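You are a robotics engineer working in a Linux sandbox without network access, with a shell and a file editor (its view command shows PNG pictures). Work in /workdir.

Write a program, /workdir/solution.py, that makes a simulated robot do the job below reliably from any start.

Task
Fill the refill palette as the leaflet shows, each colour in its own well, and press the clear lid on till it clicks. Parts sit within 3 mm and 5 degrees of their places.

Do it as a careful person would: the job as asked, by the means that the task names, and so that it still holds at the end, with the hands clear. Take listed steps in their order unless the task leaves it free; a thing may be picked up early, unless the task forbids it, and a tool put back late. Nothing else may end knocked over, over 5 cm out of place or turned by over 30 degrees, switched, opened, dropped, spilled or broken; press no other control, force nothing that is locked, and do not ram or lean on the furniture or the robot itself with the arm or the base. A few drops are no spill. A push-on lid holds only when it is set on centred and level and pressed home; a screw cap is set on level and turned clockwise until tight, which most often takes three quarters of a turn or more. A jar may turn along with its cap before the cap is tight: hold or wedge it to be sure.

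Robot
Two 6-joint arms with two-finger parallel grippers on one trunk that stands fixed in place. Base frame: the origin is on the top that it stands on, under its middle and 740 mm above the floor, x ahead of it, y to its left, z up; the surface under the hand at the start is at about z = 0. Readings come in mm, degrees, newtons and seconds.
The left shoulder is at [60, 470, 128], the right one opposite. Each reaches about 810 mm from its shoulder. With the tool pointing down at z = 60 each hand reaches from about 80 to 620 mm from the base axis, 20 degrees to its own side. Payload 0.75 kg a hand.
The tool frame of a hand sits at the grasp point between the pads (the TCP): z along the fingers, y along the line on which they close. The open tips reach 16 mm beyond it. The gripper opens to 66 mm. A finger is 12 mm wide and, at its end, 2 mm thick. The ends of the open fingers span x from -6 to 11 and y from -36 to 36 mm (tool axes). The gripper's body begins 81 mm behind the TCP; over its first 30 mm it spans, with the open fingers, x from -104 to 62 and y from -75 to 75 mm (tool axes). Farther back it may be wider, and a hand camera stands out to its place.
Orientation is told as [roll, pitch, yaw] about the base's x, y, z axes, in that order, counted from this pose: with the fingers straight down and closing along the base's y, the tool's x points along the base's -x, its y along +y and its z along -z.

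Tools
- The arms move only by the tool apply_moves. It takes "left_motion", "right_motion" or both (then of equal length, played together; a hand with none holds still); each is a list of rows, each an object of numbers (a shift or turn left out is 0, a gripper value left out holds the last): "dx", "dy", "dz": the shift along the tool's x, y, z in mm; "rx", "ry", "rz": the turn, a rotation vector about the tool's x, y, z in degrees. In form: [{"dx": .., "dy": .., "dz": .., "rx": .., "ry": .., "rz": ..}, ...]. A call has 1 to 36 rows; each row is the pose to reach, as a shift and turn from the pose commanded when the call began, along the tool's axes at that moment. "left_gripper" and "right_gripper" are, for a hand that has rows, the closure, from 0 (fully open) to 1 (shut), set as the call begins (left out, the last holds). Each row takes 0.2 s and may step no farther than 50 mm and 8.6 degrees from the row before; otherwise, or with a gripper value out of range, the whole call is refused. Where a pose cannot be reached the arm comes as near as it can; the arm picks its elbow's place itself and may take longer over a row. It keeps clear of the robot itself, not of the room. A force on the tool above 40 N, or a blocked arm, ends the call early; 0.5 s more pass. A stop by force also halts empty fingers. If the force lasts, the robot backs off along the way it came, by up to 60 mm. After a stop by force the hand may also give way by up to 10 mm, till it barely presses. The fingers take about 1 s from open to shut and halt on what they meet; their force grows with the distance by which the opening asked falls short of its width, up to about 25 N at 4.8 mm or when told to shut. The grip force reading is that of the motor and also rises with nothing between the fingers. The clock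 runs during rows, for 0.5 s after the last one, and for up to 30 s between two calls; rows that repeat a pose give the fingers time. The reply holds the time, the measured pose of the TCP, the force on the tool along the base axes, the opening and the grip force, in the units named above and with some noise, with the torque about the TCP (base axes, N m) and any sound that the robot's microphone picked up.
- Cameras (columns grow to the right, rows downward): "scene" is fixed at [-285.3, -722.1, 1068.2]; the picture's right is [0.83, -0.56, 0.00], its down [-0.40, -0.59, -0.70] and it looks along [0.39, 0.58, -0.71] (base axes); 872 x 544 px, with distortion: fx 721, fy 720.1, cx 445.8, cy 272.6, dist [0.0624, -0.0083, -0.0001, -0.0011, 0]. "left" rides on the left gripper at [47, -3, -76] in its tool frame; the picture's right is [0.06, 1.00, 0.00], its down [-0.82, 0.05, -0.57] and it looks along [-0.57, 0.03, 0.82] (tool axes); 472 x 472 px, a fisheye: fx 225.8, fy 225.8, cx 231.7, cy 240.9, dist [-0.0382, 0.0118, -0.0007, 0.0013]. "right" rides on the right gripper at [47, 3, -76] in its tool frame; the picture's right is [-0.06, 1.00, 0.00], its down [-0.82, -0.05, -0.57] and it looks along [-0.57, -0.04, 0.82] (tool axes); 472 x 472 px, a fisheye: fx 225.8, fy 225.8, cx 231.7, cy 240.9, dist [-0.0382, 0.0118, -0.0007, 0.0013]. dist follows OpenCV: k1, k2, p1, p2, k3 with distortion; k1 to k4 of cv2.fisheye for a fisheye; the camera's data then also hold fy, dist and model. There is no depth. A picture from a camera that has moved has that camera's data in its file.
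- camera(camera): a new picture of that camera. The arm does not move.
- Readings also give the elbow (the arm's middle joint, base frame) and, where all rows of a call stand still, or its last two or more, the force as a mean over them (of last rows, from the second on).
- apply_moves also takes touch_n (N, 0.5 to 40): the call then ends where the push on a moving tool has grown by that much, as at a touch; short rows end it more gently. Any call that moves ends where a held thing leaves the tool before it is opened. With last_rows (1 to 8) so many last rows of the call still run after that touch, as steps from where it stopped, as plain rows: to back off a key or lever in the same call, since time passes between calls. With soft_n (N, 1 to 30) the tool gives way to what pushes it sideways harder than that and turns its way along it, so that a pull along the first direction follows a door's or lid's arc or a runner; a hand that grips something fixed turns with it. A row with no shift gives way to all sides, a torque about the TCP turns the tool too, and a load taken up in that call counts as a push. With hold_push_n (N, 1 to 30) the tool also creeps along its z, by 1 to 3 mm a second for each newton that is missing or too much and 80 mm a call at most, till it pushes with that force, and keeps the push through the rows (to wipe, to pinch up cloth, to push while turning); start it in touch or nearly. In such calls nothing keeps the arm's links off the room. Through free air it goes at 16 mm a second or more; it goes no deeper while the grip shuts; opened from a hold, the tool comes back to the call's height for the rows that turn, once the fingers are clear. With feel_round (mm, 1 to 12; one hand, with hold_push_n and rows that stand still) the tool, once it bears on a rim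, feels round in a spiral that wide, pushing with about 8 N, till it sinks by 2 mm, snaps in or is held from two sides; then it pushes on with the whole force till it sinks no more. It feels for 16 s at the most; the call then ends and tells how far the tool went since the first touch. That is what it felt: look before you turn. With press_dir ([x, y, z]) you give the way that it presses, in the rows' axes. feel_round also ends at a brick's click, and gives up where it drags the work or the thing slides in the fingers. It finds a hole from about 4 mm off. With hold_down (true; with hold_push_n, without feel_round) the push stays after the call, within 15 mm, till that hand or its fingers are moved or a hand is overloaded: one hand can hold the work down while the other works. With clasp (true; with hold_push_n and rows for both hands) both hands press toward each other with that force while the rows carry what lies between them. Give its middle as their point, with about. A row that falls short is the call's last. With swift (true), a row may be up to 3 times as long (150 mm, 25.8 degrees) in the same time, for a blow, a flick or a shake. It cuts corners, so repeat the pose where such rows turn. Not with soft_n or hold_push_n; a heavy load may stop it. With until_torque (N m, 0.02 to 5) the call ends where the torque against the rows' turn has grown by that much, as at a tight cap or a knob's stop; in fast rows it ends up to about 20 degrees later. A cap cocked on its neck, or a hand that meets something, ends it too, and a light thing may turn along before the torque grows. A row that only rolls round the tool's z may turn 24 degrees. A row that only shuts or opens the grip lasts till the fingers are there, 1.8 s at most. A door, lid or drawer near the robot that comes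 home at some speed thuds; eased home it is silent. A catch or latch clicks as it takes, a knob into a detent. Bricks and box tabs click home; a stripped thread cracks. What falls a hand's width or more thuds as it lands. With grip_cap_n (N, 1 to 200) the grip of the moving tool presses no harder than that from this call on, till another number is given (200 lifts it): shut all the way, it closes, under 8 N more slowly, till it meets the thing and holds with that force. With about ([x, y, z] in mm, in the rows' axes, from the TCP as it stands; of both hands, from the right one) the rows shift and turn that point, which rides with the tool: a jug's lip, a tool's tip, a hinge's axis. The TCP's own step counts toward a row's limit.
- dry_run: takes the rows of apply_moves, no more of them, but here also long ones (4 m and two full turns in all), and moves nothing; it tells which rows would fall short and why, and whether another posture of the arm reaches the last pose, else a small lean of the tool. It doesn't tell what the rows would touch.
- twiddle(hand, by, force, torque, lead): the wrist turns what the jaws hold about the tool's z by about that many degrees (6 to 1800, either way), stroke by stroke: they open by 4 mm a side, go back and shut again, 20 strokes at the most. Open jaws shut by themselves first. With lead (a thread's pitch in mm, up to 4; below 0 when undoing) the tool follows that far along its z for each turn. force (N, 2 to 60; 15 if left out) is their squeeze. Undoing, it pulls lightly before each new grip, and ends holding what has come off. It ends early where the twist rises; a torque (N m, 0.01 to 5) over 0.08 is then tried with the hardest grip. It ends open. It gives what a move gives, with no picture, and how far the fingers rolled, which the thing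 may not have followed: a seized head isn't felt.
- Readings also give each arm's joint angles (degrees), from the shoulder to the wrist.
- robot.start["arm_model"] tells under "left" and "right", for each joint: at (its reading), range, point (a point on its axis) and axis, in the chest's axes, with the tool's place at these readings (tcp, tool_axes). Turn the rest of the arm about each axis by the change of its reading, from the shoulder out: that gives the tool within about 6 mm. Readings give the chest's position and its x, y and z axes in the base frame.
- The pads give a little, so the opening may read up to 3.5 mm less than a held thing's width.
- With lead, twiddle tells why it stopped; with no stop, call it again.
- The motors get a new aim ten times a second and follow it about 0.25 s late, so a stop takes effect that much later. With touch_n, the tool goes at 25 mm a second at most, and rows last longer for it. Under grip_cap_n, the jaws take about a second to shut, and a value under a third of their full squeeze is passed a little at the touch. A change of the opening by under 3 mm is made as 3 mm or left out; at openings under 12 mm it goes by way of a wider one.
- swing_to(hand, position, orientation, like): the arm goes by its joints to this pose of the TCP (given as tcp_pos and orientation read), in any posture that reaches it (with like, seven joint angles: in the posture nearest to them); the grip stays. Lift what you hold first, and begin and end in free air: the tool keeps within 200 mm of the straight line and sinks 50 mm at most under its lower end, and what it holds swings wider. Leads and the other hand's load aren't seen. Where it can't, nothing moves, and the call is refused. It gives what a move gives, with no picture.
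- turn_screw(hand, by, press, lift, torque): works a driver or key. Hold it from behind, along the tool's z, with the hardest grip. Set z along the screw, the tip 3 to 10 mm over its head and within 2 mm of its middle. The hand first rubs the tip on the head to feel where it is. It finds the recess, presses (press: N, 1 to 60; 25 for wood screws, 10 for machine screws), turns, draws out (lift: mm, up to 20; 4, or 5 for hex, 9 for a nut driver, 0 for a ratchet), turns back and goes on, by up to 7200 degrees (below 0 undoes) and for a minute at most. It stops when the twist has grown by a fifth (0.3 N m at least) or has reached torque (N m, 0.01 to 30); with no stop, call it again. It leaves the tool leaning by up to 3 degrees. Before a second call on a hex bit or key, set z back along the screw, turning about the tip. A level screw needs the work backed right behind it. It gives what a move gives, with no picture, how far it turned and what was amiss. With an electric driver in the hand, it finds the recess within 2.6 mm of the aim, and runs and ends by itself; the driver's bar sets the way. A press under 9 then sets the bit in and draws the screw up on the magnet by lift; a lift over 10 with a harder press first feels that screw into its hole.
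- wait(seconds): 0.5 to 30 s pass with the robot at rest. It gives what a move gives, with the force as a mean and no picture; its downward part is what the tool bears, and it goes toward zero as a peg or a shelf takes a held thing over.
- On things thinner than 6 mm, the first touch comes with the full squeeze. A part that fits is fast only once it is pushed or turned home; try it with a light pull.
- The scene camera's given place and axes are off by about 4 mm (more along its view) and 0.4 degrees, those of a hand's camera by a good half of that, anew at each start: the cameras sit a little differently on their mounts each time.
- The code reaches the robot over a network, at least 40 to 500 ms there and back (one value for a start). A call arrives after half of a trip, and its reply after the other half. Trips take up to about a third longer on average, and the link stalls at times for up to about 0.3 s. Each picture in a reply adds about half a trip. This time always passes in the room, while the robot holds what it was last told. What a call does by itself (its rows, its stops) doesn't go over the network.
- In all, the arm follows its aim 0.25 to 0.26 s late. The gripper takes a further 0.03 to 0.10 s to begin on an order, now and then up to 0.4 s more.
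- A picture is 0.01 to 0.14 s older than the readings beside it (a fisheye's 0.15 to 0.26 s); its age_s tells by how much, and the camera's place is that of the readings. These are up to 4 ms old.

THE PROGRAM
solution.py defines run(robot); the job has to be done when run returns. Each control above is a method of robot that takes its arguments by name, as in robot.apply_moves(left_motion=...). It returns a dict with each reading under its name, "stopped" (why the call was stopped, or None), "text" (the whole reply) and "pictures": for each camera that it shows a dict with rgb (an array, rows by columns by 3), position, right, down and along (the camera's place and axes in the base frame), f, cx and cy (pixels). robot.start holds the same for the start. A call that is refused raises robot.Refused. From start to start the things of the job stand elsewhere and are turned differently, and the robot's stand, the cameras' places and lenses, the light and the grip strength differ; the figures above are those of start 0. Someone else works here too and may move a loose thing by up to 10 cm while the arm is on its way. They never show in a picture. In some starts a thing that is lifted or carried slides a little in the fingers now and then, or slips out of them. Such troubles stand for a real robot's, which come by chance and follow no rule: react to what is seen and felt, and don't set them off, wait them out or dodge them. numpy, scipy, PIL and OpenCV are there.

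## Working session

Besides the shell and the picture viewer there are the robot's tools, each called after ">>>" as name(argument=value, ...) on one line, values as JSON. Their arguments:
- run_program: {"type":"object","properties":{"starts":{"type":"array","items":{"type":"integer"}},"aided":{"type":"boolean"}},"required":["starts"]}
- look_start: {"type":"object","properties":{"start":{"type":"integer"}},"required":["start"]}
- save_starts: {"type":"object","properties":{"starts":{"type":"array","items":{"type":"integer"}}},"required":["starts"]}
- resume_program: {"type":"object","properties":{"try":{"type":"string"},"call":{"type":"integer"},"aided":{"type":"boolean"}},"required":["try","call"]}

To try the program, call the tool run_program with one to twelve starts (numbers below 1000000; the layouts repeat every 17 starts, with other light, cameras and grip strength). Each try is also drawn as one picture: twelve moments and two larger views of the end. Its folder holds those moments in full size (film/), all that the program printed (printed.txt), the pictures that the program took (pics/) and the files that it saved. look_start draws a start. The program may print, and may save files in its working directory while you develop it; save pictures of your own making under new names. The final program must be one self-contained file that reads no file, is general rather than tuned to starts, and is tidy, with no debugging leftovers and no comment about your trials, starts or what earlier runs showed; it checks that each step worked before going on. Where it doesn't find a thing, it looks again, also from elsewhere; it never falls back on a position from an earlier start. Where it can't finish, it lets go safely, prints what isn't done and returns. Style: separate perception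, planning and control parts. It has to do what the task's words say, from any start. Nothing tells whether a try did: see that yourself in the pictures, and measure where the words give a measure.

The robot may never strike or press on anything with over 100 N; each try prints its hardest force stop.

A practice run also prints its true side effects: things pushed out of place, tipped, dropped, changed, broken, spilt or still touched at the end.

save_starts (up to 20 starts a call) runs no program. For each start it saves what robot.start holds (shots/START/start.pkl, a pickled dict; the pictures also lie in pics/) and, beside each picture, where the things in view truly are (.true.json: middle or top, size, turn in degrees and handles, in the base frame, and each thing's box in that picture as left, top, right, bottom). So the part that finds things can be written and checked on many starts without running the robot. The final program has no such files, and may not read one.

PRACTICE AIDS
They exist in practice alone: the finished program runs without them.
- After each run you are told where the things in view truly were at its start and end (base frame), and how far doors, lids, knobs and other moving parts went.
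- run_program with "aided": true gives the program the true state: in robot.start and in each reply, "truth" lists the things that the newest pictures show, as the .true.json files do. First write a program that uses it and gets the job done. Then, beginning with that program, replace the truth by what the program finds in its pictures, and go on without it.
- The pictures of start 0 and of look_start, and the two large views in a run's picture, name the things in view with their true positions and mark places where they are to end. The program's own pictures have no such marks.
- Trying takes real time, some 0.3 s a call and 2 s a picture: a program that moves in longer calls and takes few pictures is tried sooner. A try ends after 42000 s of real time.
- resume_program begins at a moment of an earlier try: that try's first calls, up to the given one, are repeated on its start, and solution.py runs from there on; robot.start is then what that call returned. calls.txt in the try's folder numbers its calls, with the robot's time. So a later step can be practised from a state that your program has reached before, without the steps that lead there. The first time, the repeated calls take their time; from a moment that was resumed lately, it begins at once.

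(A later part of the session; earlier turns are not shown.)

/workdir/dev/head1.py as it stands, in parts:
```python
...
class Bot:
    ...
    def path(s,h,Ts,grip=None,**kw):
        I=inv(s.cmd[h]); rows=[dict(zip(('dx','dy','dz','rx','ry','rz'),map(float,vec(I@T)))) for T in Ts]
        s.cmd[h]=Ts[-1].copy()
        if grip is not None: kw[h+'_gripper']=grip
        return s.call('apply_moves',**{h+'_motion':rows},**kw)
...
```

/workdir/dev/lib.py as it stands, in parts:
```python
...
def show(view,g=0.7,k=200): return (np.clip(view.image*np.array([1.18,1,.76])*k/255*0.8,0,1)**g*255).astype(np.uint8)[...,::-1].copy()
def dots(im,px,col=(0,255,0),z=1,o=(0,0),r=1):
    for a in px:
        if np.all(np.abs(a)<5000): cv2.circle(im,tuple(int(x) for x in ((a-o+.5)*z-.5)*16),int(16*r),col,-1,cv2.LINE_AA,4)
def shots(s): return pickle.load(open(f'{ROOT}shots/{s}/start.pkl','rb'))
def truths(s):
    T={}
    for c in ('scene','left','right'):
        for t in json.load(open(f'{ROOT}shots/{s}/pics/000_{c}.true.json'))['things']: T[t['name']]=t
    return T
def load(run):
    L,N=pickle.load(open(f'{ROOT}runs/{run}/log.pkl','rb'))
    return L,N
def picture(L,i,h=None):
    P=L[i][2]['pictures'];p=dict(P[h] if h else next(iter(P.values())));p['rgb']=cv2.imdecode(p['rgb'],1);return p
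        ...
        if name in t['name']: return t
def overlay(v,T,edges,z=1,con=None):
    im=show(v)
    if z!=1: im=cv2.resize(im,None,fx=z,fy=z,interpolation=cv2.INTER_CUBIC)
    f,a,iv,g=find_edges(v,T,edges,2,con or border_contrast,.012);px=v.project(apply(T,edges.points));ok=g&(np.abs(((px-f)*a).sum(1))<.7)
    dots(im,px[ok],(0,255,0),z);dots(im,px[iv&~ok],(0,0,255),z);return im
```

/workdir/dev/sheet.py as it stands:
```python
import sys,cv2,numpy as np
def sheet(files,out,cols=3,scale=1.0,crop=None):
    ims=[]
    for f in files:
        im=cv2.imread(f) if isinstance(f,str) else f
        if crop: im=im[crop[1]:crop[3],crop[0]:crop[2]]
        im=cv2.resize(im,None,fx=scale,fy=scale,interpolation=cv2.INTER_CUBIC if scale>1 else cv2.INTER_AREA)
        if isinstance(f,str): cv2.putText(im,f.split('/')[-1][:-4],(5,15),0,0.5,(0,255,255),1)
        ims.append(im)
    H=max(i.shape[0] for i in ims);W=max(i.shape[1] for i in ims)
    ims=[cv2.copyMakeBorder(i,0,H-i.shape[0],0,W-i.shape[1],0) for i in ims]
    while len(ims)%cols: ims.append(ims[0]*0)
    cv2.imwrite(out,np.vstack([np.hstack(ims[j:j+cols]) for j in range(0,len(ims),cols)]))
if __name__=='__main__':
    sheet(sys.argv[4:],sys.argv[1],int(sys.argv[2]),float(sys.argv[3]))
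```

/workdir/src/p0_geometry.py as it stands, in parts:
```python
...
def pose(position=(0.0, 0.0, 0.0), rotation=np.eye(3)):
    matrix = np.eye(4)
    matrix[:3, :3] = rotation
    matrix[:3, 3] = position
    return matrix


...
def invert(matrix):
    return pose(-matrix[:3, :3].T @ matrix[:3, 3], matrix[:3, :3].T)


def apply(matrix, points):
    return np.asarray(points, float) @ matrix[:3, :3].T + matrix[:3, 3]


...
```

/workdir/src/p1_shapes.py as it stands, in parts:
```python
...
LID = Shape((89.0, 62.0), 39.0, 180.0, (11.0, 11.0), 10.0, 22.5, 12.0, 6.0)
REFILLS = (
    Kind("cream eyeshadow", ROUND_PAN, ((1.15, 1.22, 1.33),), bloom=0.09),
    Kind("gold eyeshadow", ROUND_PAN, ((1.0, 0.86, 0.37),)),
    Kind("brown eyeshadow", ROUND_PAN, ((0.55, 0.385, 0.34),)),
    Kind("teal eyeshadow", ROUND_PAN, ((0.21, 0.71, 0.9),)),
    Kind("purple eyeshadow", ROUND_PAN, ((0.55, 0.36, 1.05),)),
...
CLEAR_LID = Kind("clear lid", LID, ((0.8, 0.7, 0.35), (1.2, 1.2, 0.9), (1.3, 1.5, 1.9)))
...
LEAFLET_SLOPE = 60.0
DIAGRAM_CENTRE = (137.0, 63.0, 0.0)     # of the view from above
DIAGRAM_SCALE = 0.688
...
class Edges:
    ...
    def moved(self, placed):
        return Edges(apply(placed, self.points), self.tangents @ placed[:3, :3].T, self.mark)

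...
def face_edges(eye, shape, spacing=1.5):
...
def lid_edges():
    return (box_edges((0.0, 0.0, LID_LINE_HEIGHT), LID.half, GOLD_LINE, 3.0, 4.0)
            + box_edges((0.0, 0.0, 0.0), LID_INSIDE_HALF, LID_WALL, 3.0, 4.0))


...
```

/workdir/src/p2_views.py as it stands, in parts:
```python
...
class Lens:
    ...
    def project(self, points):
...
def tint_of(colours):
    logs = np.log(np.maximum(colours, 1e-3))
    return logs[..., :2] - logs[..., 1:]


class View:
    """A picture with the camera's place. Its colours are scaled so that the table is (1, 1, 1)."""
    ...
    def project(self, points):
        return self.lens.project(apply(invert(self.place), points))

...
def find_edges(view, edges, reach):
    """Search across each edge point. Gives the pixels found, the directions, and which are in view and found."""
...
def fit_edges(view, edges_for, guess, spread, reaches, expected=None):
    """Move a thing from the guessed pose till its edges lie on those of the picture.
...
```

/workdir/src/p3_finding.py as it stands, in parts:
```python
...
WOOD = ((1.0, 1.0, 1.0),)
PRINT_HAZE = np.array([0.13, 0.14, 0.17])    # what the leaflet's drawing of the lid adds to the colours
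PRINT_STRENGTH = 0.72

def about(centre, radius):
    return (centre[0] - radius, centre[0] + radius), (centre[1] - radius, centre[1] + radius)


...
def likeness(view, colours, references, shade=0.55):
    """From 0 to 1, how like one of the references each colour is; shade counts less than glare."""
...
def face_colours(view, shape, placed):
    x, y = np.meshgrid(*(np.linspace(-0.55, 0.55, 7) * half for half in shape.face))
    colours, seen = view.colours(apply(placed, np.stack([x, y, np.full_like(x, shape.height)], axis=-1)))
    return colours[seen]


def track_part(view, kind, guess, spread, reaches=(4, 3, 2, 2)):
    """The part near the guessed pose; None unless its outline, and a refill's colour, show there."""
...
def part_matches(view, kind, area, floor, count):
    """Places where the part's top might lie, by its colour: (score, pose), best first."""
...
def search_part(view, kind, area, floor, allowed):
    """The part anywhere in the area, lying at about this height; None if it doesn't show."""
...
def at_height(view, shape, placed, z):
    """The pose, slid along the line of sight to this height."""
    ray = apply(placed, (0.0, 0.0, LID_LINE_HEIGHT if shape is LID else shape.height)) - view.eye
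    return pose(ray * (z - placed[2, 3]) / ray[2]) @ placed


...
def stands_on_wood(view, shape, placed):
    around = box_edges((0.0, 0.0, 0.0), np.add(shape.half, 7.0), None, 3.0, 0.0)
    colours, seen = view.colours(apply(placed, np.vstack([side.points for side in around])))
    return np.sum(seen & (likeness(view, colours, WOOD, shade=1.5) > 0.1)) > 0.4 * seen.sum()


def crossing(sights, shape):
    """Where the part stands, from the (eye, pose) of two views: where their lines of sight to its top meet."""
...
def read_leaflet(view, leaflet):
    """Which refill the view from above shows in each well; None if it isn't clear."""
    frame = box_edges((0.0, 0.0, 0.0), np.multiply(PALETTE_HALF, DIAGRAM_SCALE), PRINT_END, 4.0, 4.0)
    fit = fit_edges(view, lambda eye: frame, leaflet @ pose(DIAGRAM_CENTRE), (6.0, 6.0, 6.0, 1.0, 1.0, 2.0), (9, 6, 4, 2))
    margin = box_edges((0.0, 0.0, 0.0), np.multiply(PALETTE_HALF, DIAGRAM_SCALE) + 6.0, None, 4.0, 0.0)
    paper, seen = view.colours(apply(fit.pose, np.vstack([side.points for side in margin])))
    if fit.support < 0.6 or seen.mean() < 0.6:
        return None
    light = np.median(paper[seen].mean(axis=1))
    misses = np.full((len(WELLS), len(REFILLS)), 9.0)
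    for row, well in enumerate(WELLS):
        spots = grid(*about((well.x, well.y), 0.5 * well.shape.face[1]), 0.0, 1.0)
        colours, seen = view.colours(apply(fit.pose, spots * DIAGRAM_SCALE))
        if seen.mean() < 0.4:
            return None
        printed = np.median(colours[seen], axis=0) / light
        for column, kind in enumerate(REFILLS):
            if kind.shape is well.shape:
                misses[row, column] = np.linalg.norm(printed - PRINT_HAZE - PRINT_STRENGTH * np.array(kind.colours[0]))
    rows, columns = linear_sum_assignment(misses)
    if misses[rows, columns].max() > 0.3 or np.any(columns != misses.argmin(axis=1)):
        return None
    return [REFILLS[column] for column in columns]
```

View /workdir/start0/pics/000_scene.png

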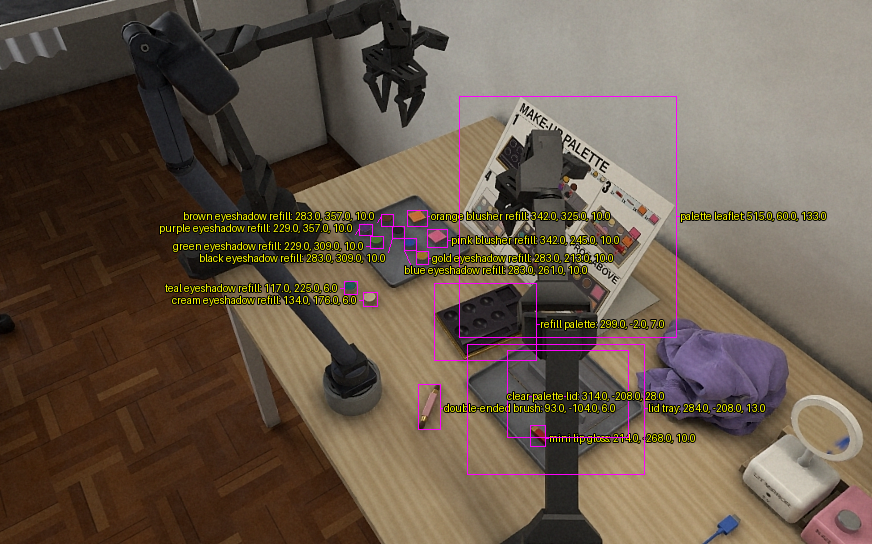

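```bash
cd /workdir && python3 - <<'P'
import re
s=open('src/p3_finding.py').read()
s=s.replace("np.array([0.13, 0.14, 0.17]) ","np.array([0.19, 0.21, 0.23]) ").replace("PRINT_STRENGTH = 0.72","PRINT_STRENGTH = 0.56").replace("misses[rows, columns].max() > 0.3","misses[rows, columns].max() > 0.22")
open('src/p3_finding.py','w').write(s)
s=open('src/p1_shapes.py').read()
s=s.replace("(137.0, 63.0, 0.0)    ","(134.0, 64.7, 0.0)    ")
open('src/p1_shapes.py','w').write(s)
P
cat > dev/x2.py <<'P'
import sys;sys.path.insert(0,'/workdir/dev')
from lib import *
for s in range(17):
    T=truths(s);S=shots(s)
    def f(n):
        t=[t for k,t in T.items() if n in k]
        return '%s(%d,%d,%d|%d)'%(n[:5],*t[0]['centre'],t[0]['yaw']) if t else n[:5]+'?'
    def g(n):
        t=[t for k,t in T.items() if n in k]
        return '%s(%d,%d,%d)'%(n[:3],*t[0]['centre']) if t else n[:3]+'?'
    print(s,f('refill pal'),f('clear'),f('lid tray'),f('brush'),f('gloss'),f('leaflet'))
    print('   ',' '.join(g(n) for n in ['cream','gold','brown','teal','purple','black','blue','green','pink','orange']))
print(set(k for s in range(17) for k in truths(s)))
print(truths(0)['lid tray'])
P
python3 dev/x2.py; python3 dev/x1.py 2>&1 | grep -v diag | cut -c1-150 | head -40
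```

```text
0 refil(299,-2,7|-6) clear(314,-208,28|-89) lid t(284,-208,13|-89) brush(93,-104,6|38) gloss(214,-268,10|-84) leafl(515,60,133|-90)
    cre(134,176,6) gol(283,213,10) bro(283,357,10) tea(117,225,6) pur(229,357,10) bla(283,309,10) blu(283,261,10) gre(229,309,10) pin(342,245,10) ora(342,325,10)
1 refil(252,33,7|-76) clear(310,-210,28|-90) lid t(280,-210,13|-90) brush(121,-162,6|6) gloss(208,-226,10|-3) leafl(520,62,133|-88)
    cre(66,191,6) gol(283,217,10) bro(293,361,10) tea(83,315,6) pur(239,364,10) bla(289,313,10) blu? gre(236,317,10) pin(344,245,10) ora(349,325,10)
2 refil(256,63,7|-152) clear(310,-210,28|-90) lid t(280,-210,13|-90) brush(102,-70,6|-16) gloss(215,-149,10|-82) leafl(514,115,133|-89)
    cre(141,303,6) gol(283,213,10) bro(283,357,10) tea(71,199,6) pur(229,357,10) bla(283,309,10) blu(283,261,10) gre? pin(342,245,10) ora(342,325,10)
3 refil(301,34,7|78) clear(315,-236,28|-88) lid t? brush(89,-180,6|-115) gloss(138,-270,6|167) leafl?
    cre(134,180,6) gol(283,213,10) bro(283,357,10) tea(98,256,6) pur(229,357,10) bla(283,309,10) blu(349,-604,5) gre? pin(342,245,10) ora(342,325,10)
4 refil(246,44,7|-72) clear(316,-210,28|-89) lid t? brush(92,-181,6|-97) gloss(215,-270,10|-84) leafl?
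    cre(62,234,6) gol(283,213,10) bro(283,357,10) tea(144,201,6) pur(229,357,10) bla(283,309,10) blu(349,-604,5) gre? pin(342,245,10) ora(342,325,10)
5 refil(303,16,7|10) clear(310,-210,28|-90) lid t(280,-210,13|-90) brush(97,-115,6|-58) gloss(121,-207,6|62) leafl(517,69,133|-89)
    cre(83,243,6) gol(283,213,10) bro(283,357,10) tea(98,176,6) pur(229,357,10) bla(283,309,10) blu(283,261,10) gre(229,309,10) pin(342,245,10) ora(342,325,10)
6 refil(294,65,7|-93) clear(310,-218,28|-87) lid t? brush(117,-79,6|30) gloss(190,-265,10|97) leafl?
    cre(69,333,6) gol(283,213,10) bro(283,357,10) tea(145,240,6) pur(229,357,10) bla(283,309,10) blu(349,-604,5) gre? pin(342,245,10) ora(342,325,10)
7 refil(252,48,7|-109) clear(310,-210,28|-90) lid t(280,-210,13|-90) brush(208,-168,10|-90) gloss(82,-193,6|-166) leafl(512,76,133|-89)
    cre(111,329,6) gol(289,214,10) bro(285,358,10) tea(138,224,6) pur(231,357,10) bla(286,310,10) blu(288,262,10) gre? pin(347,248,10) ora(345,328,10)
8 refil(287,23,7|-87) clear(315,-220,28|-88) lid t? brush(102,-183,6|116) gloss(182,-66,6|-83) leafl(515,60,133|-90)
    cre(99,304,6) gol(283,213,10) bro(283,357,10) tea(87,203,6) pur(229,357,10) bla(283,309,10) blu(283,261,10) gre(229,309,10) pin(342,245,10) ora(342,325,10)
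9 refil(322,46,7|-94) clear(310,-210,28|-90) lid t(280,-210,13|-90) brush(102,-152,6|143) gloss(208,-268,10|-85) leafl(515,60,133|-90)
    cre(106,183,6) gol(287,211,10) bro(296,355,10) tea(133,270,6) pur(242,358,10) bla(293,307,10) blu(290,259,10) gre? pin(348,240,10) ora(353,320,10)
10 refil(246,46,7|-33) clear(320,-203,28|-89) lid t? brush(65,-97,6|-55) gloss(218,-262,10|-84) leafl?
    cre(80,254,6) gol(283,213,10) bro(283,357,10) tea(86,205,6) pur(229,357,10) bla(283,309,10) blu(349,-604,5) gre? pin(342,245,10) ora(342,325,10)
11 refil(279,51,7|78) clear(310,-210,28|-90) lid t? brush(105,-86,6|79) gloss(110,-204,6|104) leafl?
    cre(63,256,6) gol(283,213,10) bro(283,357,10) tea(107,145,6) pur(229,357,10) bla(283,309,10) blu(349,-604,5) gre? pin(342,245,10) ora(342,325,10)
12 refil(260,46,7|83) clear(310,-210,28|-90) lid t(280,-210,13|-90) brush(116,-128,6|176) gloss(108,-193,6|-107) leafl(514,66,133|-90)
    cre(123,187,6) gol(286,209,10) bro(290,353,10) tea(62,213,6) pur(237,355,10) bla(289,305,10) blu(287,257,10) gre(235,307,10) pin(346,239,10) ora(348,319,10)
13 refil(242,88,7|174) clear(310,-160,28|-90) lid t(280,-160,13|-90) brush(221,-141,10|94) gloss(122,-107,6|-93) leafl(517,121,133|-90)
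    cre(231,260,10) gol(283,263,10) bro(283,407,10) tea(122,305,6) pur(229,407,10) bla(283,359,10) blu(283,311,10) gre? pin(342,295,10) ora(342,375,10)
14 refil(292,27,7|-92) clear(318,-209,28|-88) lid t? brush(214,-226,10|-104) gloss(67,-115,6|-94) leafl(515,60,133|-90)
    cre(84,281,6) gol(283,213,10) bro(283,357,10) tea(131,229,6) pur(229,357,10) bla(283,309,10) blu(283,261,10) gre(229,309,10) pin(342,245,10) ora(342,325,10)
15 refil(248,39,7|-78) clear(314,-216,28|-90) lid t? brush(66,-214,6|44) gloss(212,-275,10|-85) leafl?
    cre(80,260,6) gol(283,213,10) bro(283,357,10) tea(63,164,6) pur(229,357,10) bla(283,309,10) blu(349,-604,5) gre? pin(342,245,10) ora(342,325,10)
16 refil(278,50,7|-96) clear(310,-210,28|-90) lid t(280,-210,13|-90) brush(208,-168,10|-90) gloss(94,-76,6|-96) leafl(511,46,133|-90)
    cre(66,234,6) gol(283,213,10) bro(283,357,10) tea(141,176,6) pur(229,357,10) bla(283,309,10) blu(283,261,10) gre? pin(342,245,10) ora(342,325,10)
{'lid tray', 'blue eyeshadow refill', 'mini lip gloss', 'brown eyeshadow refill', 'refill tray', 'teal eyeshadow refill', 'pink blusher refill', 'orange blusher refill', 'purple pyjama top', 'palette leaflet', 'gold eyeshadow refill', 'cream eyeshadow refill', 'refill palette', 'lit mirror', 'blue plug', 'double-ended brush', 'black eyeshadow refill', 'green eyeshadow refill', 'clear palette lid', 'purple eyeshadow refill'}
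{'name': 'lid tray', 'centre': [284.0, -208.0, 13.0], 'size': [230.0, 220.0, 25.0], 'yaw': -89.0, 'tilt': 0, 'foot_top_z': [0.0, 25.0], 'box': [-3, 14, 197, 207]}
shot0 [427.42  69.25  -3.2 ] -88.8 (419.0, 60.0, -90.0) 0.87 80 None 0.2
shot1 [417.42  59.31   7.24] -89.6 (424.0, 62.0, -88.0) 0.74 53 None 0.2
shot2 [411.78 119.99  -6.25] -88.8 (418.0, 115.0, -89.0) 0.86 79 None 0.2
shot3 [425.35  60.7    7.84] -90.0 None 1.0 58 ['cre', 'gol', 'bro', 'tea', 'pur', 'bla', 'pin', 'ora', 'bru', 'lip'] 0.2
shot4 [416.73  80.02   6.32] -91.9 None 1.0 60 ['cre', 'gol', 'bro', 'tea', 'pur', 'bla', 'pin', 'ora', 'bru', 'lip'] 0.2
shot5 [409.64  66.34   0.3 ] -89.8 (421.0, 69.0, -89.0) 0.77 47 None 0.2
shot6 [415.24 131.98  -6.9 ] -87.5 None 1.0 80 ['cre', 'gol', 'bro', 'tea', 'pur', 'bla', 'pin', 'ora', 'bru', 'lip'] 0.2
shot7 [425.47  72.64   2.32] -89.2 (416.0, 76.0, -89.0) 0.82 75 None 0.1
shot8 [417.62  57.79   3.03] -90.4 (419.0, 60.0, -90.0) 0.67 47 None 0.2
shot9 [435.    60.17   7.03] -89.4 (419.0, 60.0, -90.0) 0.83 68 None 0.2
shot10 [418.07  53.99  -1.57] -90.2 None 1.0 92 ['cre', 'gol', 'bro', 'tea', 'pur', 'bla', 'pin', 'ora', 'bru', 'lip'] 0.2
shot11 [408.8   95.15  -4.45] -90.8 None 0.98 90 ['cre', 'gol', 'bro', 'tea', 'pur', 'bla', 'pin', 'ora', 'bru', 'lip'] 0.2
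shot12 [418.24  71.16  -7.55] -90.3 (418.0, 66.0, -90.0) 0.84 77 None 0.2
shot13 [426.45 118.82  -5.86] -89.9 (421.0, 121.0, -90.0) 0.8 74 None 0.2
shot14 [427.5   67.15   8.01] -89.6 (419.0, 60.0, -90.0) 0.87 80 ['cre', 'gol', 'bro', 'tea', 'pur', 'bla', 'pin', 'ora', 'bru', 'lip'] 0.2
shot15 [424.75  51.56   3.14] -89.3 None 0.99 86 ['cre', 'gol', 'bro', 'tea', 'pur', 'bla', 'pin', 'ora', 'bru', 'lip'] 0.2
shot16 [419.72  42.56   2.79] -89.4 (415.0, 46.0, -90.0) 0.88 76 None 0.2
013_start1 [420.19  58.48   5.38] -88.5 (424.0, 62.0, -88.0) 0.96 69 ['cre', 'gol', 'bro', 'tea', 'pur', 'bla', 'pin', 'ora', 'bru', 'lip'] 0.2
013_start1hand [430.42  60.69   2.59] -90.1 (424.0, 62.0, -88.0) 0.95 57 ['cre', 'gol', 'bro', 'tea', 'pur', 'bla', 'pin', 'ora', 'bru', 'lip'] 0.2
013_start1hand [428.39  51.26   2.53] -89.8 (424.0, 62.0, -88.0) 0.98 55 ['cre', 'gol', 'bro', 'tea', 'pur', 'bla', 'pin', 'ora', 'bru', 'lip'] 0.2
013_start5 [409.71  66.28   1.19] -89.5 (421.0, 69.0, -89.0) 1.0 61 ['cre', 'gol', 'bro', 'tea', 'pur', 'bla', 'pin', 'ora', 'bru', 'lip'] 0.2
013_start5hand [409.58  75.18   4.41] -88.8 (421.0, 69.0, -89.0) 1.0 61 ['cre', 'gol', 'bro', 'tea', 'pur', 'bla', 'pin', 'ora', 'bru', 'lip'] 0.2
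013_start5hand [411.27  74.97   2.06] -88.9 (421.0, 69.0, -89.0) 0.96 54 ['cre', 'gol', 'bro', 'tea', 'pur', 'bla', 'pin', 'ora', 'bru', 'lip'] 0.2
013_start8 [417.43  57.94   3.65] -90.3 (419.0, 60.0, -90.0) 1.0 70 ['cre', 'gol', 'bro', 'tea', 'pur', 'bla', 'pin', 'ora', 'bru', 'lip'] 0.2
013_start8hand [409.94  64.93   4.45] -89.3 (419.0, 60.0, -90.0) 0.98 58 ['cre', 'gol', 'bro', 'tea', 'pur', 'bla', 'pin', 'ora', 'bru', 'lip'] 0.2
013_start8hand [412.04  64.04   0.38] -89.7 (419.0, 60.0, -90.0) 0.98 55 ['cre', 'gol', 'bro', 'tea', 'pur', 'bla', 'pin', 'ora', 'bru', 'lip'] 0.2
013_start12 [418.45  71.15  -7.69] -90.3 (418.0, 66.0, -90.0) 1.0 92 ['cre', 'gol', 'bro', 'tea', 'pur', 'bla', 'pin', 'ora', 'bru', 'lip'] 0.2
013_start12hand [424.7   68.19   4.69] -89.6 (418.0, 66.0, -90.0) 1.0 60 ['cre', 'gol', 'bro', 'tea', 'pur', 'bla', 'pin', 'ora', 'bru', 'lip'] 0.2
013_start12hand [424.63  68.52   2.67] -89.6 (418.0, 66.0, -90.0) 0.95 54 ['cre', 'gol', 'bro', 'tea', 'pur', 'bla', 'pin', 'ora', 'bru', 'lip'] 0.2
012_start7 [425.45  72.62   2.56] -89.2 (416.0, 76.0, -89.0) 0.99 91 ['cre', 'gol', 'bro', 'tea', 'pur', 'bla', 'pin', 'ora', 'bru', 'lip'] 0.2
cream eyeshadow (1.15, 1.22, 1.33) [0.85 0.9  0.97] [0.02 0.02 0.03]
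gold eyeshadow (1.0, 0.86, 0.37) [0.78 0.71 0.45] [0.01 0.01 0.01]
brown eyeshadow (0.55, 0.385, 0.34) [0.51 0.41 0.41] [0.01 0.01 0.01]
teal eyeshadow (0.21, 0.71, 0.9) [0.3  0.64 0.77] [0.01 0.02 0.04]
purple eyeshadow (0.55, 0.36, 1.05) [0.52 0.42 0.85] [0.02 0.01 0.04]
black eyeshadow (0.255, 0.28, 0.36) [0.31 0.34 0.42] [0.01 0.01 0.02]
pink blusher (1.21, 0.68, 1.17) [0.85 0.58 0.84] [0.01 0.01 0.03]
orange blusher (1.2, 0.78, 0.5) [0.84 0.63 0.49] [0.01 0.02 0.02]
brush (1.1, 0.9, 1.18) [0.78 0.71 0.87] [0.02 0.01 0.03]
lip gloss (0.88, 0.22, 0.34) [0.68 0.33 0.44] [0.03 0.01 0.01]
```

```bash
cd /workdir && cat > dev/x3.py <<'P'
import sys;sys.path.insert(0,'/workdir/dev')
from lib import *
import time
KN={k.name:k for k in REFILLS}
def kind(n): return [k for k in REFILLS if k.name.split()[-1][:5] in n and k.name.split()[0][:4] in n][0]
def V(L,i,d): return View(picture(L,i),d['place'],d['mount'],d['opening'])
for r in ('012_start1','012_start5','012_start7','012_start12'):
    L,N=load(r);s=int(r.split('start')[1]);T=truths(s);print(r)
    cur={}
    for i,tag,d in N:
        if tag=='cal': pal=d['pal']
        if tag not in('look','hover','down'): continue
        k=kind(d['part']);v=V(L,i,d);t=[t for n,t in T.items() if k.name.split()[-1][:5] in n and k.name.split()[0][:4] in n][0]
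        floor=4 if t['centre'][2]>8 else 0
        if tag=='look':
            t0=time.time()
            f=search_part(v,k,about(t['centre'],130),2.,lambda g:np.linalg.norm(g[:2,3]-pal[:2,3])>75)
            if f is None: print(k.name,'NOT SEEN',i);cur=None;continue
            cur=[(v.eye,f.pose)];line='%-7s fl %d look z %5.1f s %.2f n %d t %.1f'%(k.name[:6],floor,f.pose[2,3]-floor,f.support,f.count,time.time()-t0)
            g=at_height(v,k.shape,f.pose,floor);wood=stands_on_wood(v,k.shape,g)
        elif cur and tag=='hover':
            f=track_part(v,k,g,LYING,(8,5,3,2,2))
            if f is None: print(line,'NO HOVER',i);cur=None;continue
            c=crossing(cur+[(v.eye,f.pose)],k.shape)
            line+=' | hover z %5.1f s %.2f n %d dz %.1f| cross z %5.1f wood %d %d'%(f.pose[2,3]-floor,f.support,f.count,f.doubt[2],c[2,3]-floor,wood,stands_on_wood(v,k.shape,f.pose))
            h=f.pose
        elif cur:
            f=track_part(v,k,h,LYING)
            print(line,'| down',f and '%5.1f s %.2f'%(f.pose[2,3]-floor,f.support))
P
python3 dev/x3.py
```

```text
012_start1
cream   fl 0 look z   4.8 s 0.69 n 33 t 0.0 | hover z   3.7 s 0.71 n 34 dz 0.8| cross z  -1.7 wood 1 1 | down   3.4 s 0.71
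gold e  fl 4 look z   0.9 s 1.00 n 48 t 0.0 | hover z   0.7 s 1.00 n 48 dz 0.7| cross z  -0.5 wood 0 0 | down   1.1 s 0.96
brown   fl 4 look z   0.4 s 1.00 n 48 t 0.0 NO HOVER 67
teal e  fl 0 look z   0.4 s 1.00 n 48 t 0.0 | hover z   0.2 s 1.00 n 48 dz 0.7| cross z  -1.8 wood 1 1 | down   0.8 s 0.96
purple  fl 4 look z   0.5 s 0.98 n 47 t 0.0 | hover z   0.6 s 0.98 n 47 dz 0.7| cross z  -0.3 wood 0 0 | down   1.2 s 0.90
black   fl 4 look z   0.8 s 1.00 n 48 t 0.0 | hover z   2.1 s 0.96 n 46 dz 0.7| cross z   0.4 wood 0 0 | down None
orange  fl 4 look z   1.2 s 0.97 n 74 t 0.1 | hover z   1.0 s 0.95 n 72 dz 0.5| cross z  -0.2 wood 0 0 | down   1.1 s 0.99
pink b  fl 4 look z   0.4 s 0.99 n 75 t 0.1 | hover z   1.0 s 0.84 n 64 dz 0.5| cross z  -1.2 wood 0 0 | down   0.8 s 0.97
lip gl  fl 4 look z  -0.5 s 0.63 n 53 t 0.1 NO HOVER 230
brush   fl 0 look z  -3.3 s 0.89 n 101 t 0.2 | hover z  -1.9 s 0.68 n 78 dz 0.5| cross z  -0.5 wood 1 1 | down  -2.8 s 0.64
012_start5
cream   fl 0 look z  10.6 s 1.00 n 48 t 0.0 | hover z   7.2 s 0.79 n 38 dz 0.8| cross z  -0.2 wood 1 1 | down   1.6 s 0.79
gold e  fl 4 look z  -0.1 s 1.00 n 48 t 0.0 | hover z  -1.3 s 0.81 n 39 dz 0.8| cross z  -0.3 wood 0 0 | down  -0.1 s 0.56
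brown   fl 4 look z  -2.2 s 0.75 n 36 t 0.0 | hover z  -1.7 s 0.73 n 35 dz 0.8| cross z  -0.0 wood 0 0 | down  -1.9 s 0.69
teal e  fl 0 look z   1.4 s 1.00 n 48 t 0.0 | hover z   1.6 s 1.00 n 48 dz 0.7| cross z   1.1 wood 1 1 | down   1.7 s 1.00
purple  fl 4 look z  -0.3 s 0.62 n 30 t 0.0 | hover z   0.2 s 0.79 n 38 dz 0.8| cross z   1.0 wood 0 0 | down   0.3 s 0.69
black   fl 4 look z   2.5 s 1.00 n 48 t 0.0 | hover z   3.4 s 0.88 n 42 dz 0.7| cross z  -1.2 wood 0 0 | down   3.2 s 0.81
orange  fl 4 look z  -0.1 s 0.99 n 75 t 0.1 | hover z   0.5 s 0.93 n 71 dz 0.4| cross z  -1.8 wood 0 0 | down   0.2 s 0.91
pink b  fl 4 look z   1.7 s 0.75 n 57 t 0.1 | hover z   1.4 s 0.71 n 54 dz 0.5| cross z  -1.3 wood 0 0 | down  -0.1 s 0.88
brush   fl 0 look z  -2.4 s 0.87 n 99 t 0.1 | hover z  -1.6 s 0.89 n 102 dz 0.5| cross z   0.7 wood 1 1 | down  -1.5 s 0.70
012_start7
cream   fl 0 look z   4.5 s 1.00 n 48 t 0.0 | hover z   3.3 s 0.71 n 34 dz 0.8| cross z  -1.5 wood 1 1 | down   0.1 s 0.79
gold e  fl 4 look z   0.6 s 1.00 n 48 t 0.0 | hover z   0.3 s 1.00 n 48 dz 0.6| cross z  -0.7 wood 0 0 | down   0.3 s 1.00
brown   fl 4 look z   0.4 s 1.00 n 48 t 0.0 | hover z   1.6 s 0.90 n 43 dz 0.7| cross z  -1.3 wood 0 0 | down   1.2 s 0.92
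teal e  fl 0 look z   1.2 s 1.00 n 48 t 0.0 | hover z   0.4 s 1.00 n 48 dz 0.7| cross z  -0.6 wood 1 1 | down   0.5 s 0.96
purple  fl 4 look z   0.6 s 1.00 n 48 t 0.0 | hover z   0.2 s 0.98 n 47 dz 0.6| cross z  -0.7 wood 0 0 | down   0.4 s 0.94
black   fl 4 look z   1.0 s 1.00 n 48 t 0.0 | hover z   1.1 s 0.90 n 43 dz 0.7| cross z  -0.9 wood 0 0 | down   1.3 s 0.94
orange  fl 4 look z   0.6 s 0.95 n 72 t 0.1 | hover z  -0.2 s 0.97 n 74 dz 0.4| cross z  -2.0 wood 0 0 | down  -0.3 s 0.95
pink b  fl 4 look z   1.0 s 0.80 n 61 t 0.1 | hover z  -0.4 s 0.87 n 66 dz 0.5| cross z  -2.6 wood 0 0 | down  -0.6 s 0.99
012_start12
cream   fl 0 look z  11.6 s 1.00 n 48 t 0.0 | hover z   2.4 s 0.71 n 34 dz 0.9| cross z  -0.8 wood 1 1 | down   0.7 s 0.73
gold e  fl 4 look z   0.5 s 1.00 n 48 t 0.0 | hover z   0.6 s 1.00 n 48 dz 0.7| cross z   0.4 wood 0 0 | down   0.7 s 1.00
brown   fl 4 look z   0.8 s 1.00 n 48 t 0.0 | hover z   2.4 s 0.85 n 41 dz 0.8| cross z   1.2 wood 0 0 | down   3.3 s 0.92
teal e  fl 0 look z  -0.1 s 1.00 n 48 t 0.0 | hover z  -0.1 s 1.00 n 48 dz 0.7| cross z   0.7 wood 1 1 | down   0.3 s 1.00
purple  fl 4 look z   0.6 s 1.00 n 48 t 0.0 | hover z   1.2 s 0.90 n 43 dz 0.7| cross z  -0.3 wood 0 0 | down   1.9 s 0.96
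black   fl 4 look z   0.6 s 1.00 n 48 t 0.0 | hover z   2.1 s 0.88 n 42 dz 0.8| cross z   0.3 wood 0 0 | down   3.0 s 0.88
orange  fl 4 look z   0.6 s 0.96 n 73 t 0.1 | hover z   1.1 s 0.96 n 73 dz 0.5| cross z  -0.3 wood 0 0 | down   1.4 s 0.96
pink b  fl 4 look z   1.3 s 0.91 n 69 t 0.1 | hover z   0.9 s 0.91 n 69 dz 0.5| cross z  -0.7 wood 0 0 | down   0.9 s 0.84
```

```bash
cd /workdir && cat dev/sheet.py && python3 - <<'P'
s=open('dev/lib.py').read()
s=s[:s.index('def overlay')]+'''def overlay(v,T,model,z=1,crop=None):
    im=show(v)
    if z!=1: im=cv2.resize(im,None,fx=z,fy=z,interpolation=cv2.INTER_CUBIC)
    P=[]
    for e in model:
        e=e.moved(T);f,a,iv,g=find_edges(v,e,2);px=v.project(e.points);ok=g&(np.abs(((px-f)*a).sum(1))<.7)
        dots(im,px[ok],(0,255,0),z);dots(im,px[iv&~ok],(0,0,255),z);P.append(px)
    if crop:
        c=(np.vstack(P).mean(0)*z).astype(int);r=int(crop*z);im=cv2.copyMakeBorder(im,r,r,r,r,0)[max(c[1],0):max(c[1],0)+2*r,max(c[0],0):max(c[0],0)+2*r]
    return im
def kind(n): return CLEAR_LID if 'lid' in n else [k for k in REFILLS if k.name.split()[-1][:5] in n and k.name.split()[0][:4] in n][0]
def V(L,i,d): return View(picture(L,i),d['place'],d['mount'],d['opening'])
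def part_overlay(v,k,T,z=3,crop=70): return overlay(v,T,lid_edges() if k.shape is LID else face_edges(apply(invert(T),v.eye),k.shape),z,crop)
'''
open('dev/lib.py','w').write(s)
P
cat > dev/x4.py <<'P'
import sys;sys.path.insert(0,'/workdir/dev')
from lib import *
ims=[]
for r,idx in (('012_start1',(67,230)),('012_start5',(259,)),):
    L,N=load(r);s=int(r.split('start')[1]);T=truths(s)
    for n,(i,tag,d) in enumerate(N):
        if i in idx and tag in('look','hover'):
            k=kind(d['part']);v=V(L,i,d)
            t=[t for n_,t in T.items() if k.name.split()[-1][:5] in n_ and k.name.split()[0][:4] in n_][0]
            if tag=='hover':
                i0,_,d0=N[n-1];v0=V(L,i0,d0);f=search_part(v0,k,about(t['centre'],130),2.,lambda g:True);g=at_height(v0,k.shape,f.pose,4)
                ims.append(part_overlay(v0,k,f.pose));ims.append(part_overlay(v,k,g))
                f=fit_edges(v,lambda e:face_edges(e,k.shape),g,LYING,(8,5,3,2,2));ims.append(part_overlay(v,k,f.pose))
                c=face_colours(v,k.shape,f.pose);print(k.name,f.support,f.count,len(c),np.median(c,0),likeness(v,c,k.colours,1.5).mean())
            else:
                for sc,g in part_matches(v,k,about(t['centre'],130),2.,3):
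                    f=fit_edges(v,lambda e:face_edges(e,k.shape),g,LYING,(5,4,3,2,2));ims+=[part_overlay(v,k,g),part_overlay(v,k,f.pose)]
                    c=face_colours(v,k.shape,f.pose);print(k.name,sc,f.support,f.count,f.shares,len(c),np.median(c,0),likeness(v,c,k.colours,1.5).mean())
while len(ims)%3: ims.append(ims[0]*0)
cv2.imwrite('tmp/a.png',np.vstack([np.hstack(ims[i:i+3]) for i in range(0,len(ims),3)]))
P
python3 dev/x4.py
```

```text
import sys,cv2,numpy as np
def sheet(files,out,cols=3,scale=1.0,crop=None):
    ims=[]
    for f in files:
        im=cv2.imread(f) if isinstance(f,str) else f
        if crop: im=im[crop[1]:crop[3],crop[0]:crop[2]]
        im=cv2.resize(im,None,fx=scale,fy=scale,interpolation=cv2.INTER_CUBIC if scale>1 else cv2.INTER_AREA)
        if isinstance(f,str): cv2.putText(im,f.split('/')[-1][:-4],(5,15),0,0.5,(0,255,255),1)
        ims.append(im)
    H=max(i.shape[0] for i in ims);W=max(i.shape[1] for i in ims)
    ims=[cv2.copyMakeBorder(i,0,H-i.shape[0],0,W-i.shape[1],0) for i in ims]
    while len(ims)%cols: ims.append(ims[0]*0)
    cv2.imwrite(out,np.vstack([np.hstack(ims[j:j+cols]) for j in range(0,len(ims),cols)]))
if __name__=='__main__':
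    sheet(sys.argv[4:],sys.argv[1],int(sys.argv[2]),float(sys.argv[3]))
brown eyeshadow 0.9375 45 49 [0.52 0.31 0.2 ] 0.023035521511418362
lip gloss 0.7261904761904762 61 49 [0.41 0.05 0.1 ] 0.23266393756942116
lip gloss 0.8137895464897156 0.5952380952380952 50 [np.float64(1.0), np.float64(0.6842105263157895), np.float64(0.043478260869565216), np.float64(0.7391304347826086)] 49 [0.99 0.24 0.38] 0.8411311966358063
lip gloss 0.48187893629074097 0.5 42 [np.float64(0.21052631578947367), np.float64(0.0), np.float64(0.8260869565217391), np.float64(0.8260869565217391)] 49 [0.96 0.24 0.36] 0.6507549384620126
lip gloss 0.44506412744522095 0.6904761904761905 58 [np.float64(0.8947368421052632), np.float64(0.21052631578947367), np.float64(0.9565217391304348), np.float64(0.6521739130434783)] 49 [0.99 0.25 0.38] 0.7354717732178061
```

View /workdir/tmp/a.png

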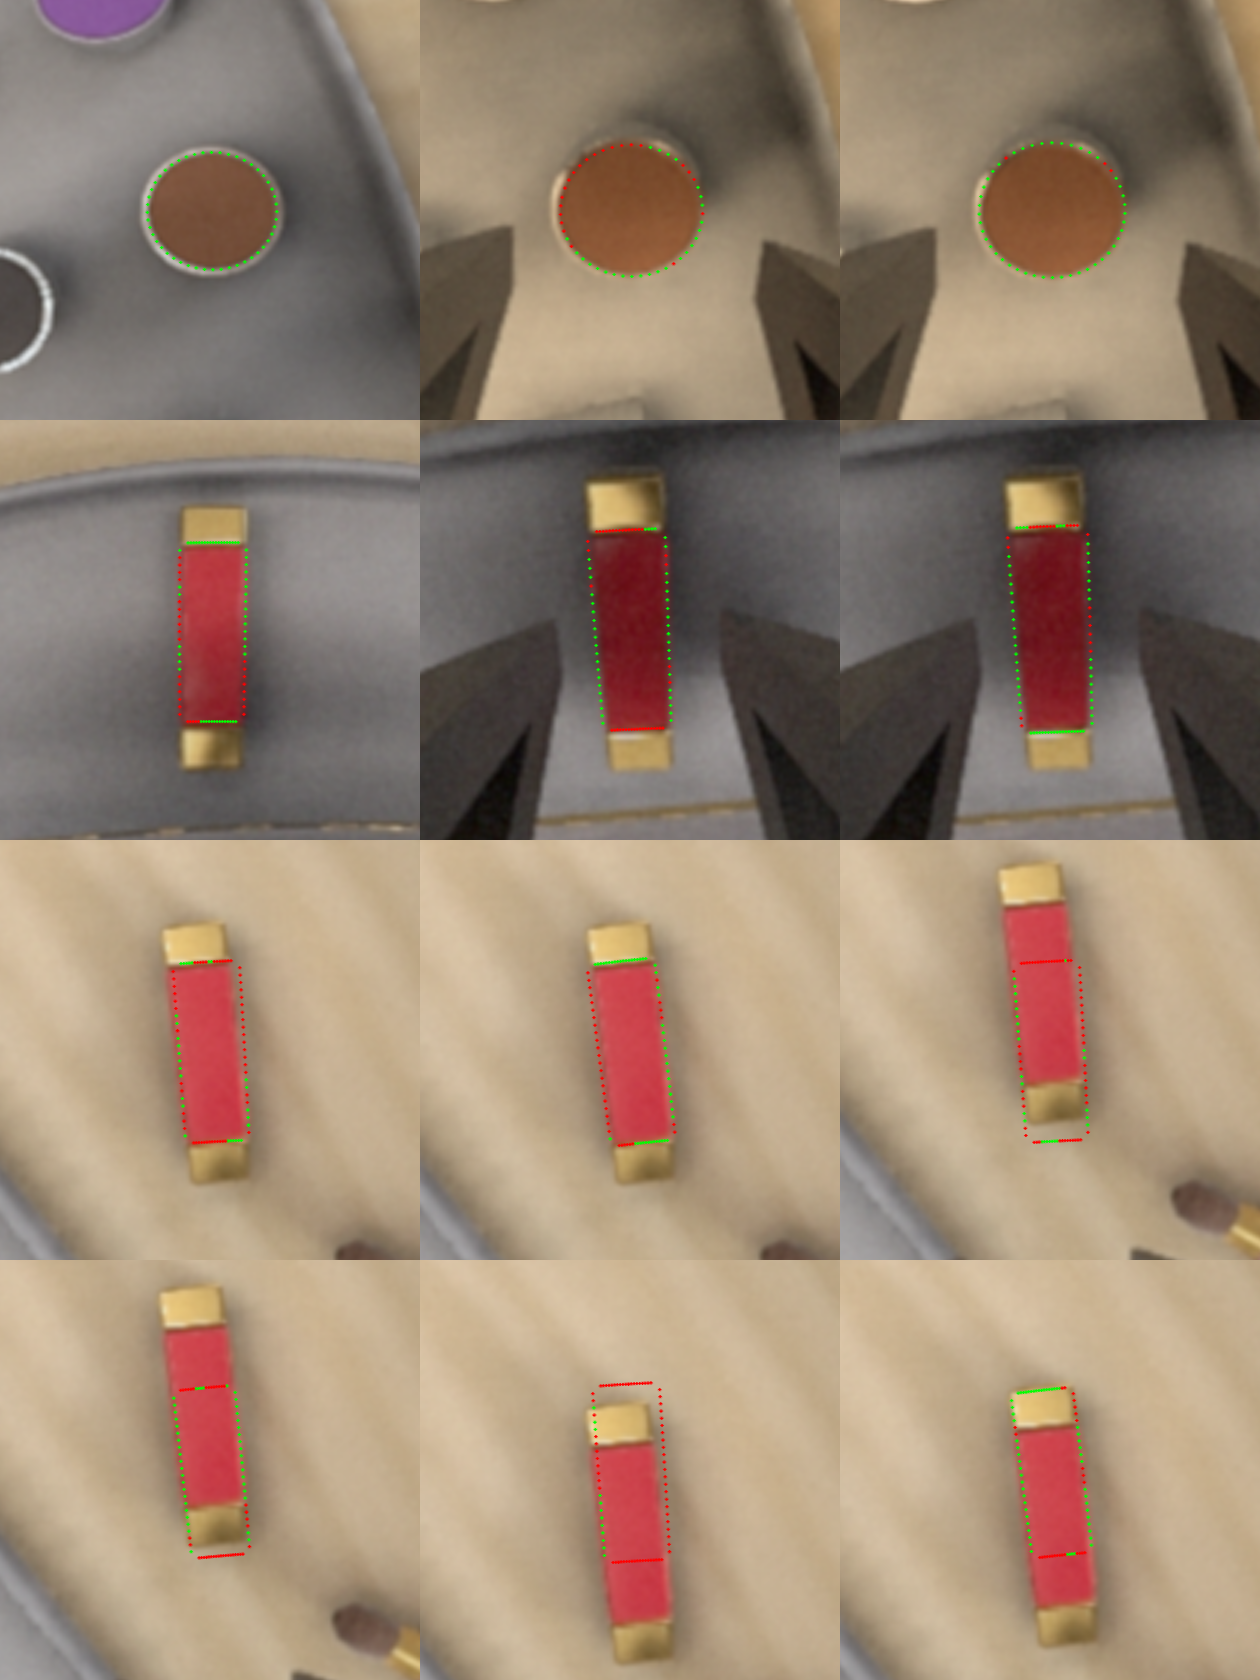

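```bash
cd /workdir && cat > dev/x5.py <<'P'
import sys;sys.path.insert(0,'/workdir/dev')
from lib import *
for r in ('012_start1','012_start5','012_start12'):
    L,N=load(r)
    for h in ('left','right'):
        C=[];tags=[]
        for i,tag,d in N:
            if d.get('hand')==h and 'place' in d:
                v=V(L,i,d);C.append(255/v.brightest);tags.append(tag)
        C=np.array(C);T=tint_of(C)
        print(r,h,len(C),'level pct',np.percentile(C[:,1],[0,5,25,50,75,95,100]),'tint',np.percentile(T,[0,10,50,90,100],axis=0).T.round(2).tolist())
        if h=='left': print('   ',' '.join('%s%d'%(t[0],c[1]) for t,c in zip(tags[:40],C)))
P
python3 dev/x5.py
cat > dev/x6.py <<'P'
import sys;sys.path.insert(0,'/workdir/dev')
from lib import *
for r in ('012_start1','012_start5','012_start7','012_start12'):
    L,N=load(r);s=int(r.split('start')[1]);T=truths(s)
    for i,tag,d in N:
        if tag in('look','hover','down','after') and d['hand']=='right':
            k=kind(d['part']);v=V(L,i,d)
            t=[t for n,t in T.items() if k.name.split()[-1][:5] in n][0];floor=10 if tag=='after' else 4 if t['centre'][2]>8 else 0
            m=part_matches(v,k,about(v.eye,130),floor,1)
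            if not m: continue
            g=m[0][1]
            for it in range(2):
                f=fit_edges(v,lambda e:face_edges(e,k.shape),g,(6,6,.01,.01,.01,8),(5,4,3,2,2));g=f.pose
            out=[]
            for e in face_edges(apply(invert(g),v.eye),k.shape):
                e=e.moved(g);fo,a,iv,ok=find_edges(v,e,3);px=v.project(e.points);o=np.cross(e.tangents,(0,0,1));sc=((v.project(e.points+o)-px)*a).sum(1)
                out.append(np.median((((fo-px)*a).sum(1)/sc)[ok]) if ok.sum()>4 else np.nan)
            print(r,k.name,tag,'len %.2f wid %.2f'%((out[0]+out[1])/2,(out[2]+out[3])/2),'eye',apply(invert(g),v.eye).round(0))
P
python3 dev/x6.py
```

```text
012_start1 left 86 level pct [115.33 145.23 154.3  162.84 172.9  178.17 187.1 ] tint [[0.12, 0.24, 0.24, 0.25, 0.25], [0.08, 0.34, 0.35, 0.36, 0.36]]
    l160 h164 d163 s163 l155 c147 p147 c177 p177 i150 p154 a154 l158 h166 d158 s156 l163 c164 p164 c160 p160 i159 p164 a164 l145 h123 l152 h173 d166 s170 l172 c159 p159 c162 p162 i176 p161 a161 l147 h145
012_start1 right 14 level pct [139.56 149.26 157.12 160.92 164.01 173.52 174.7 ] tint [[0.19, 0.19, 0.19, 0.19, 0.19], [0.29, 0.29, 0.29, 0.3, 0.3]]
012_start5 left 96 level pct [149.42 156.42 165.23 172.93 180.65 187.4  194.69] tint [[0.17, 0.18, 0.18, 0.19, 0.19], [0.23, 0.24, 0.25, 0.26, 0.27]]
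    l171 h178 d176 s170 l170 c184 p184 c157 p157 i176 p172 a172 l184 h174 d162 s173 l176 c175 p175 c187 p187 i186 p179 a179 l177 h180 d166 s164 l171 c150 p150 c157 p157 i157 p158 a158 l181 h187 d192 s174
012_start5 right 6 level pct [170.87 170.89 171.4  174.67 182.3  184.87 185.09] tint [[0.18, 0.19, 0.19, 0.19, 0.19], [0.26, 0.26, 0.27, 0.27, 0.27]]
012_start12 left 96 level pct [115.14 131.72 154.42 159.99 166.93 174.69 183.93] tint [[0.19, 0.2, 0.2, 0.21, 0.21], [0.3, 0.31, 0.32, 0.33, 0.33]]
    l172 h154 d159 s169 l175 c166 p166 c157 p157 i162 p154 a154 l158 h170 d161 s165 l167 c164 p164 c154 p154 i155 p148 a148 l128 h128 d124 s115 l140 c155 p155 c157 p157 i166 p171 a171 l171 h163 d149 s144
012_start1 lip gloss look len 0.02 wid -0.46 eye [  3.   5. 142.]
012_start1 lip gloss hover len nan wid -0.70 eye [ 13.  56. 115.]
012_start1 brush look len -0.56 wid -0.29 eye [ -0.   5. 147.]
012_start1 brush hover len -0.45 wid -0.16 eye [-43.   4. 114.]
012_start1 brush down len nan wid -0.00 eye [ 24.  52. 103.]
012_start1 brush after len 0.08 wid -0.31 eye [  5.   7. 154.]
012_start5 lip gloss look len 0.58 wid -0.41 eye [  0.   2. 144.]
012_start5 brush look len -0.34 wid -0.48 eye [ -0.   6. 145.]
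012_start5 brush hover len -0.29 wid -0.28 eye [-45.   4. 115.]
012_start5 brush down len -0.22 wid -0.45 eye [-44.   4.  98.]Traceback (most recent call last):
  File "/workdir/dev/x5.py", line 11, in <module>
    print(r,h,len(C),'level pct',np.percentile(C[:,1],[0,5,25,50,75,95,100]),'tint',np.percentile(T,[0,10,50,90,100],axis=0).T.round(2).tolist())
                                               ~^^^^^
IndexError: too many indices for array: array is 1-dimensional, but 2 were indexed
```

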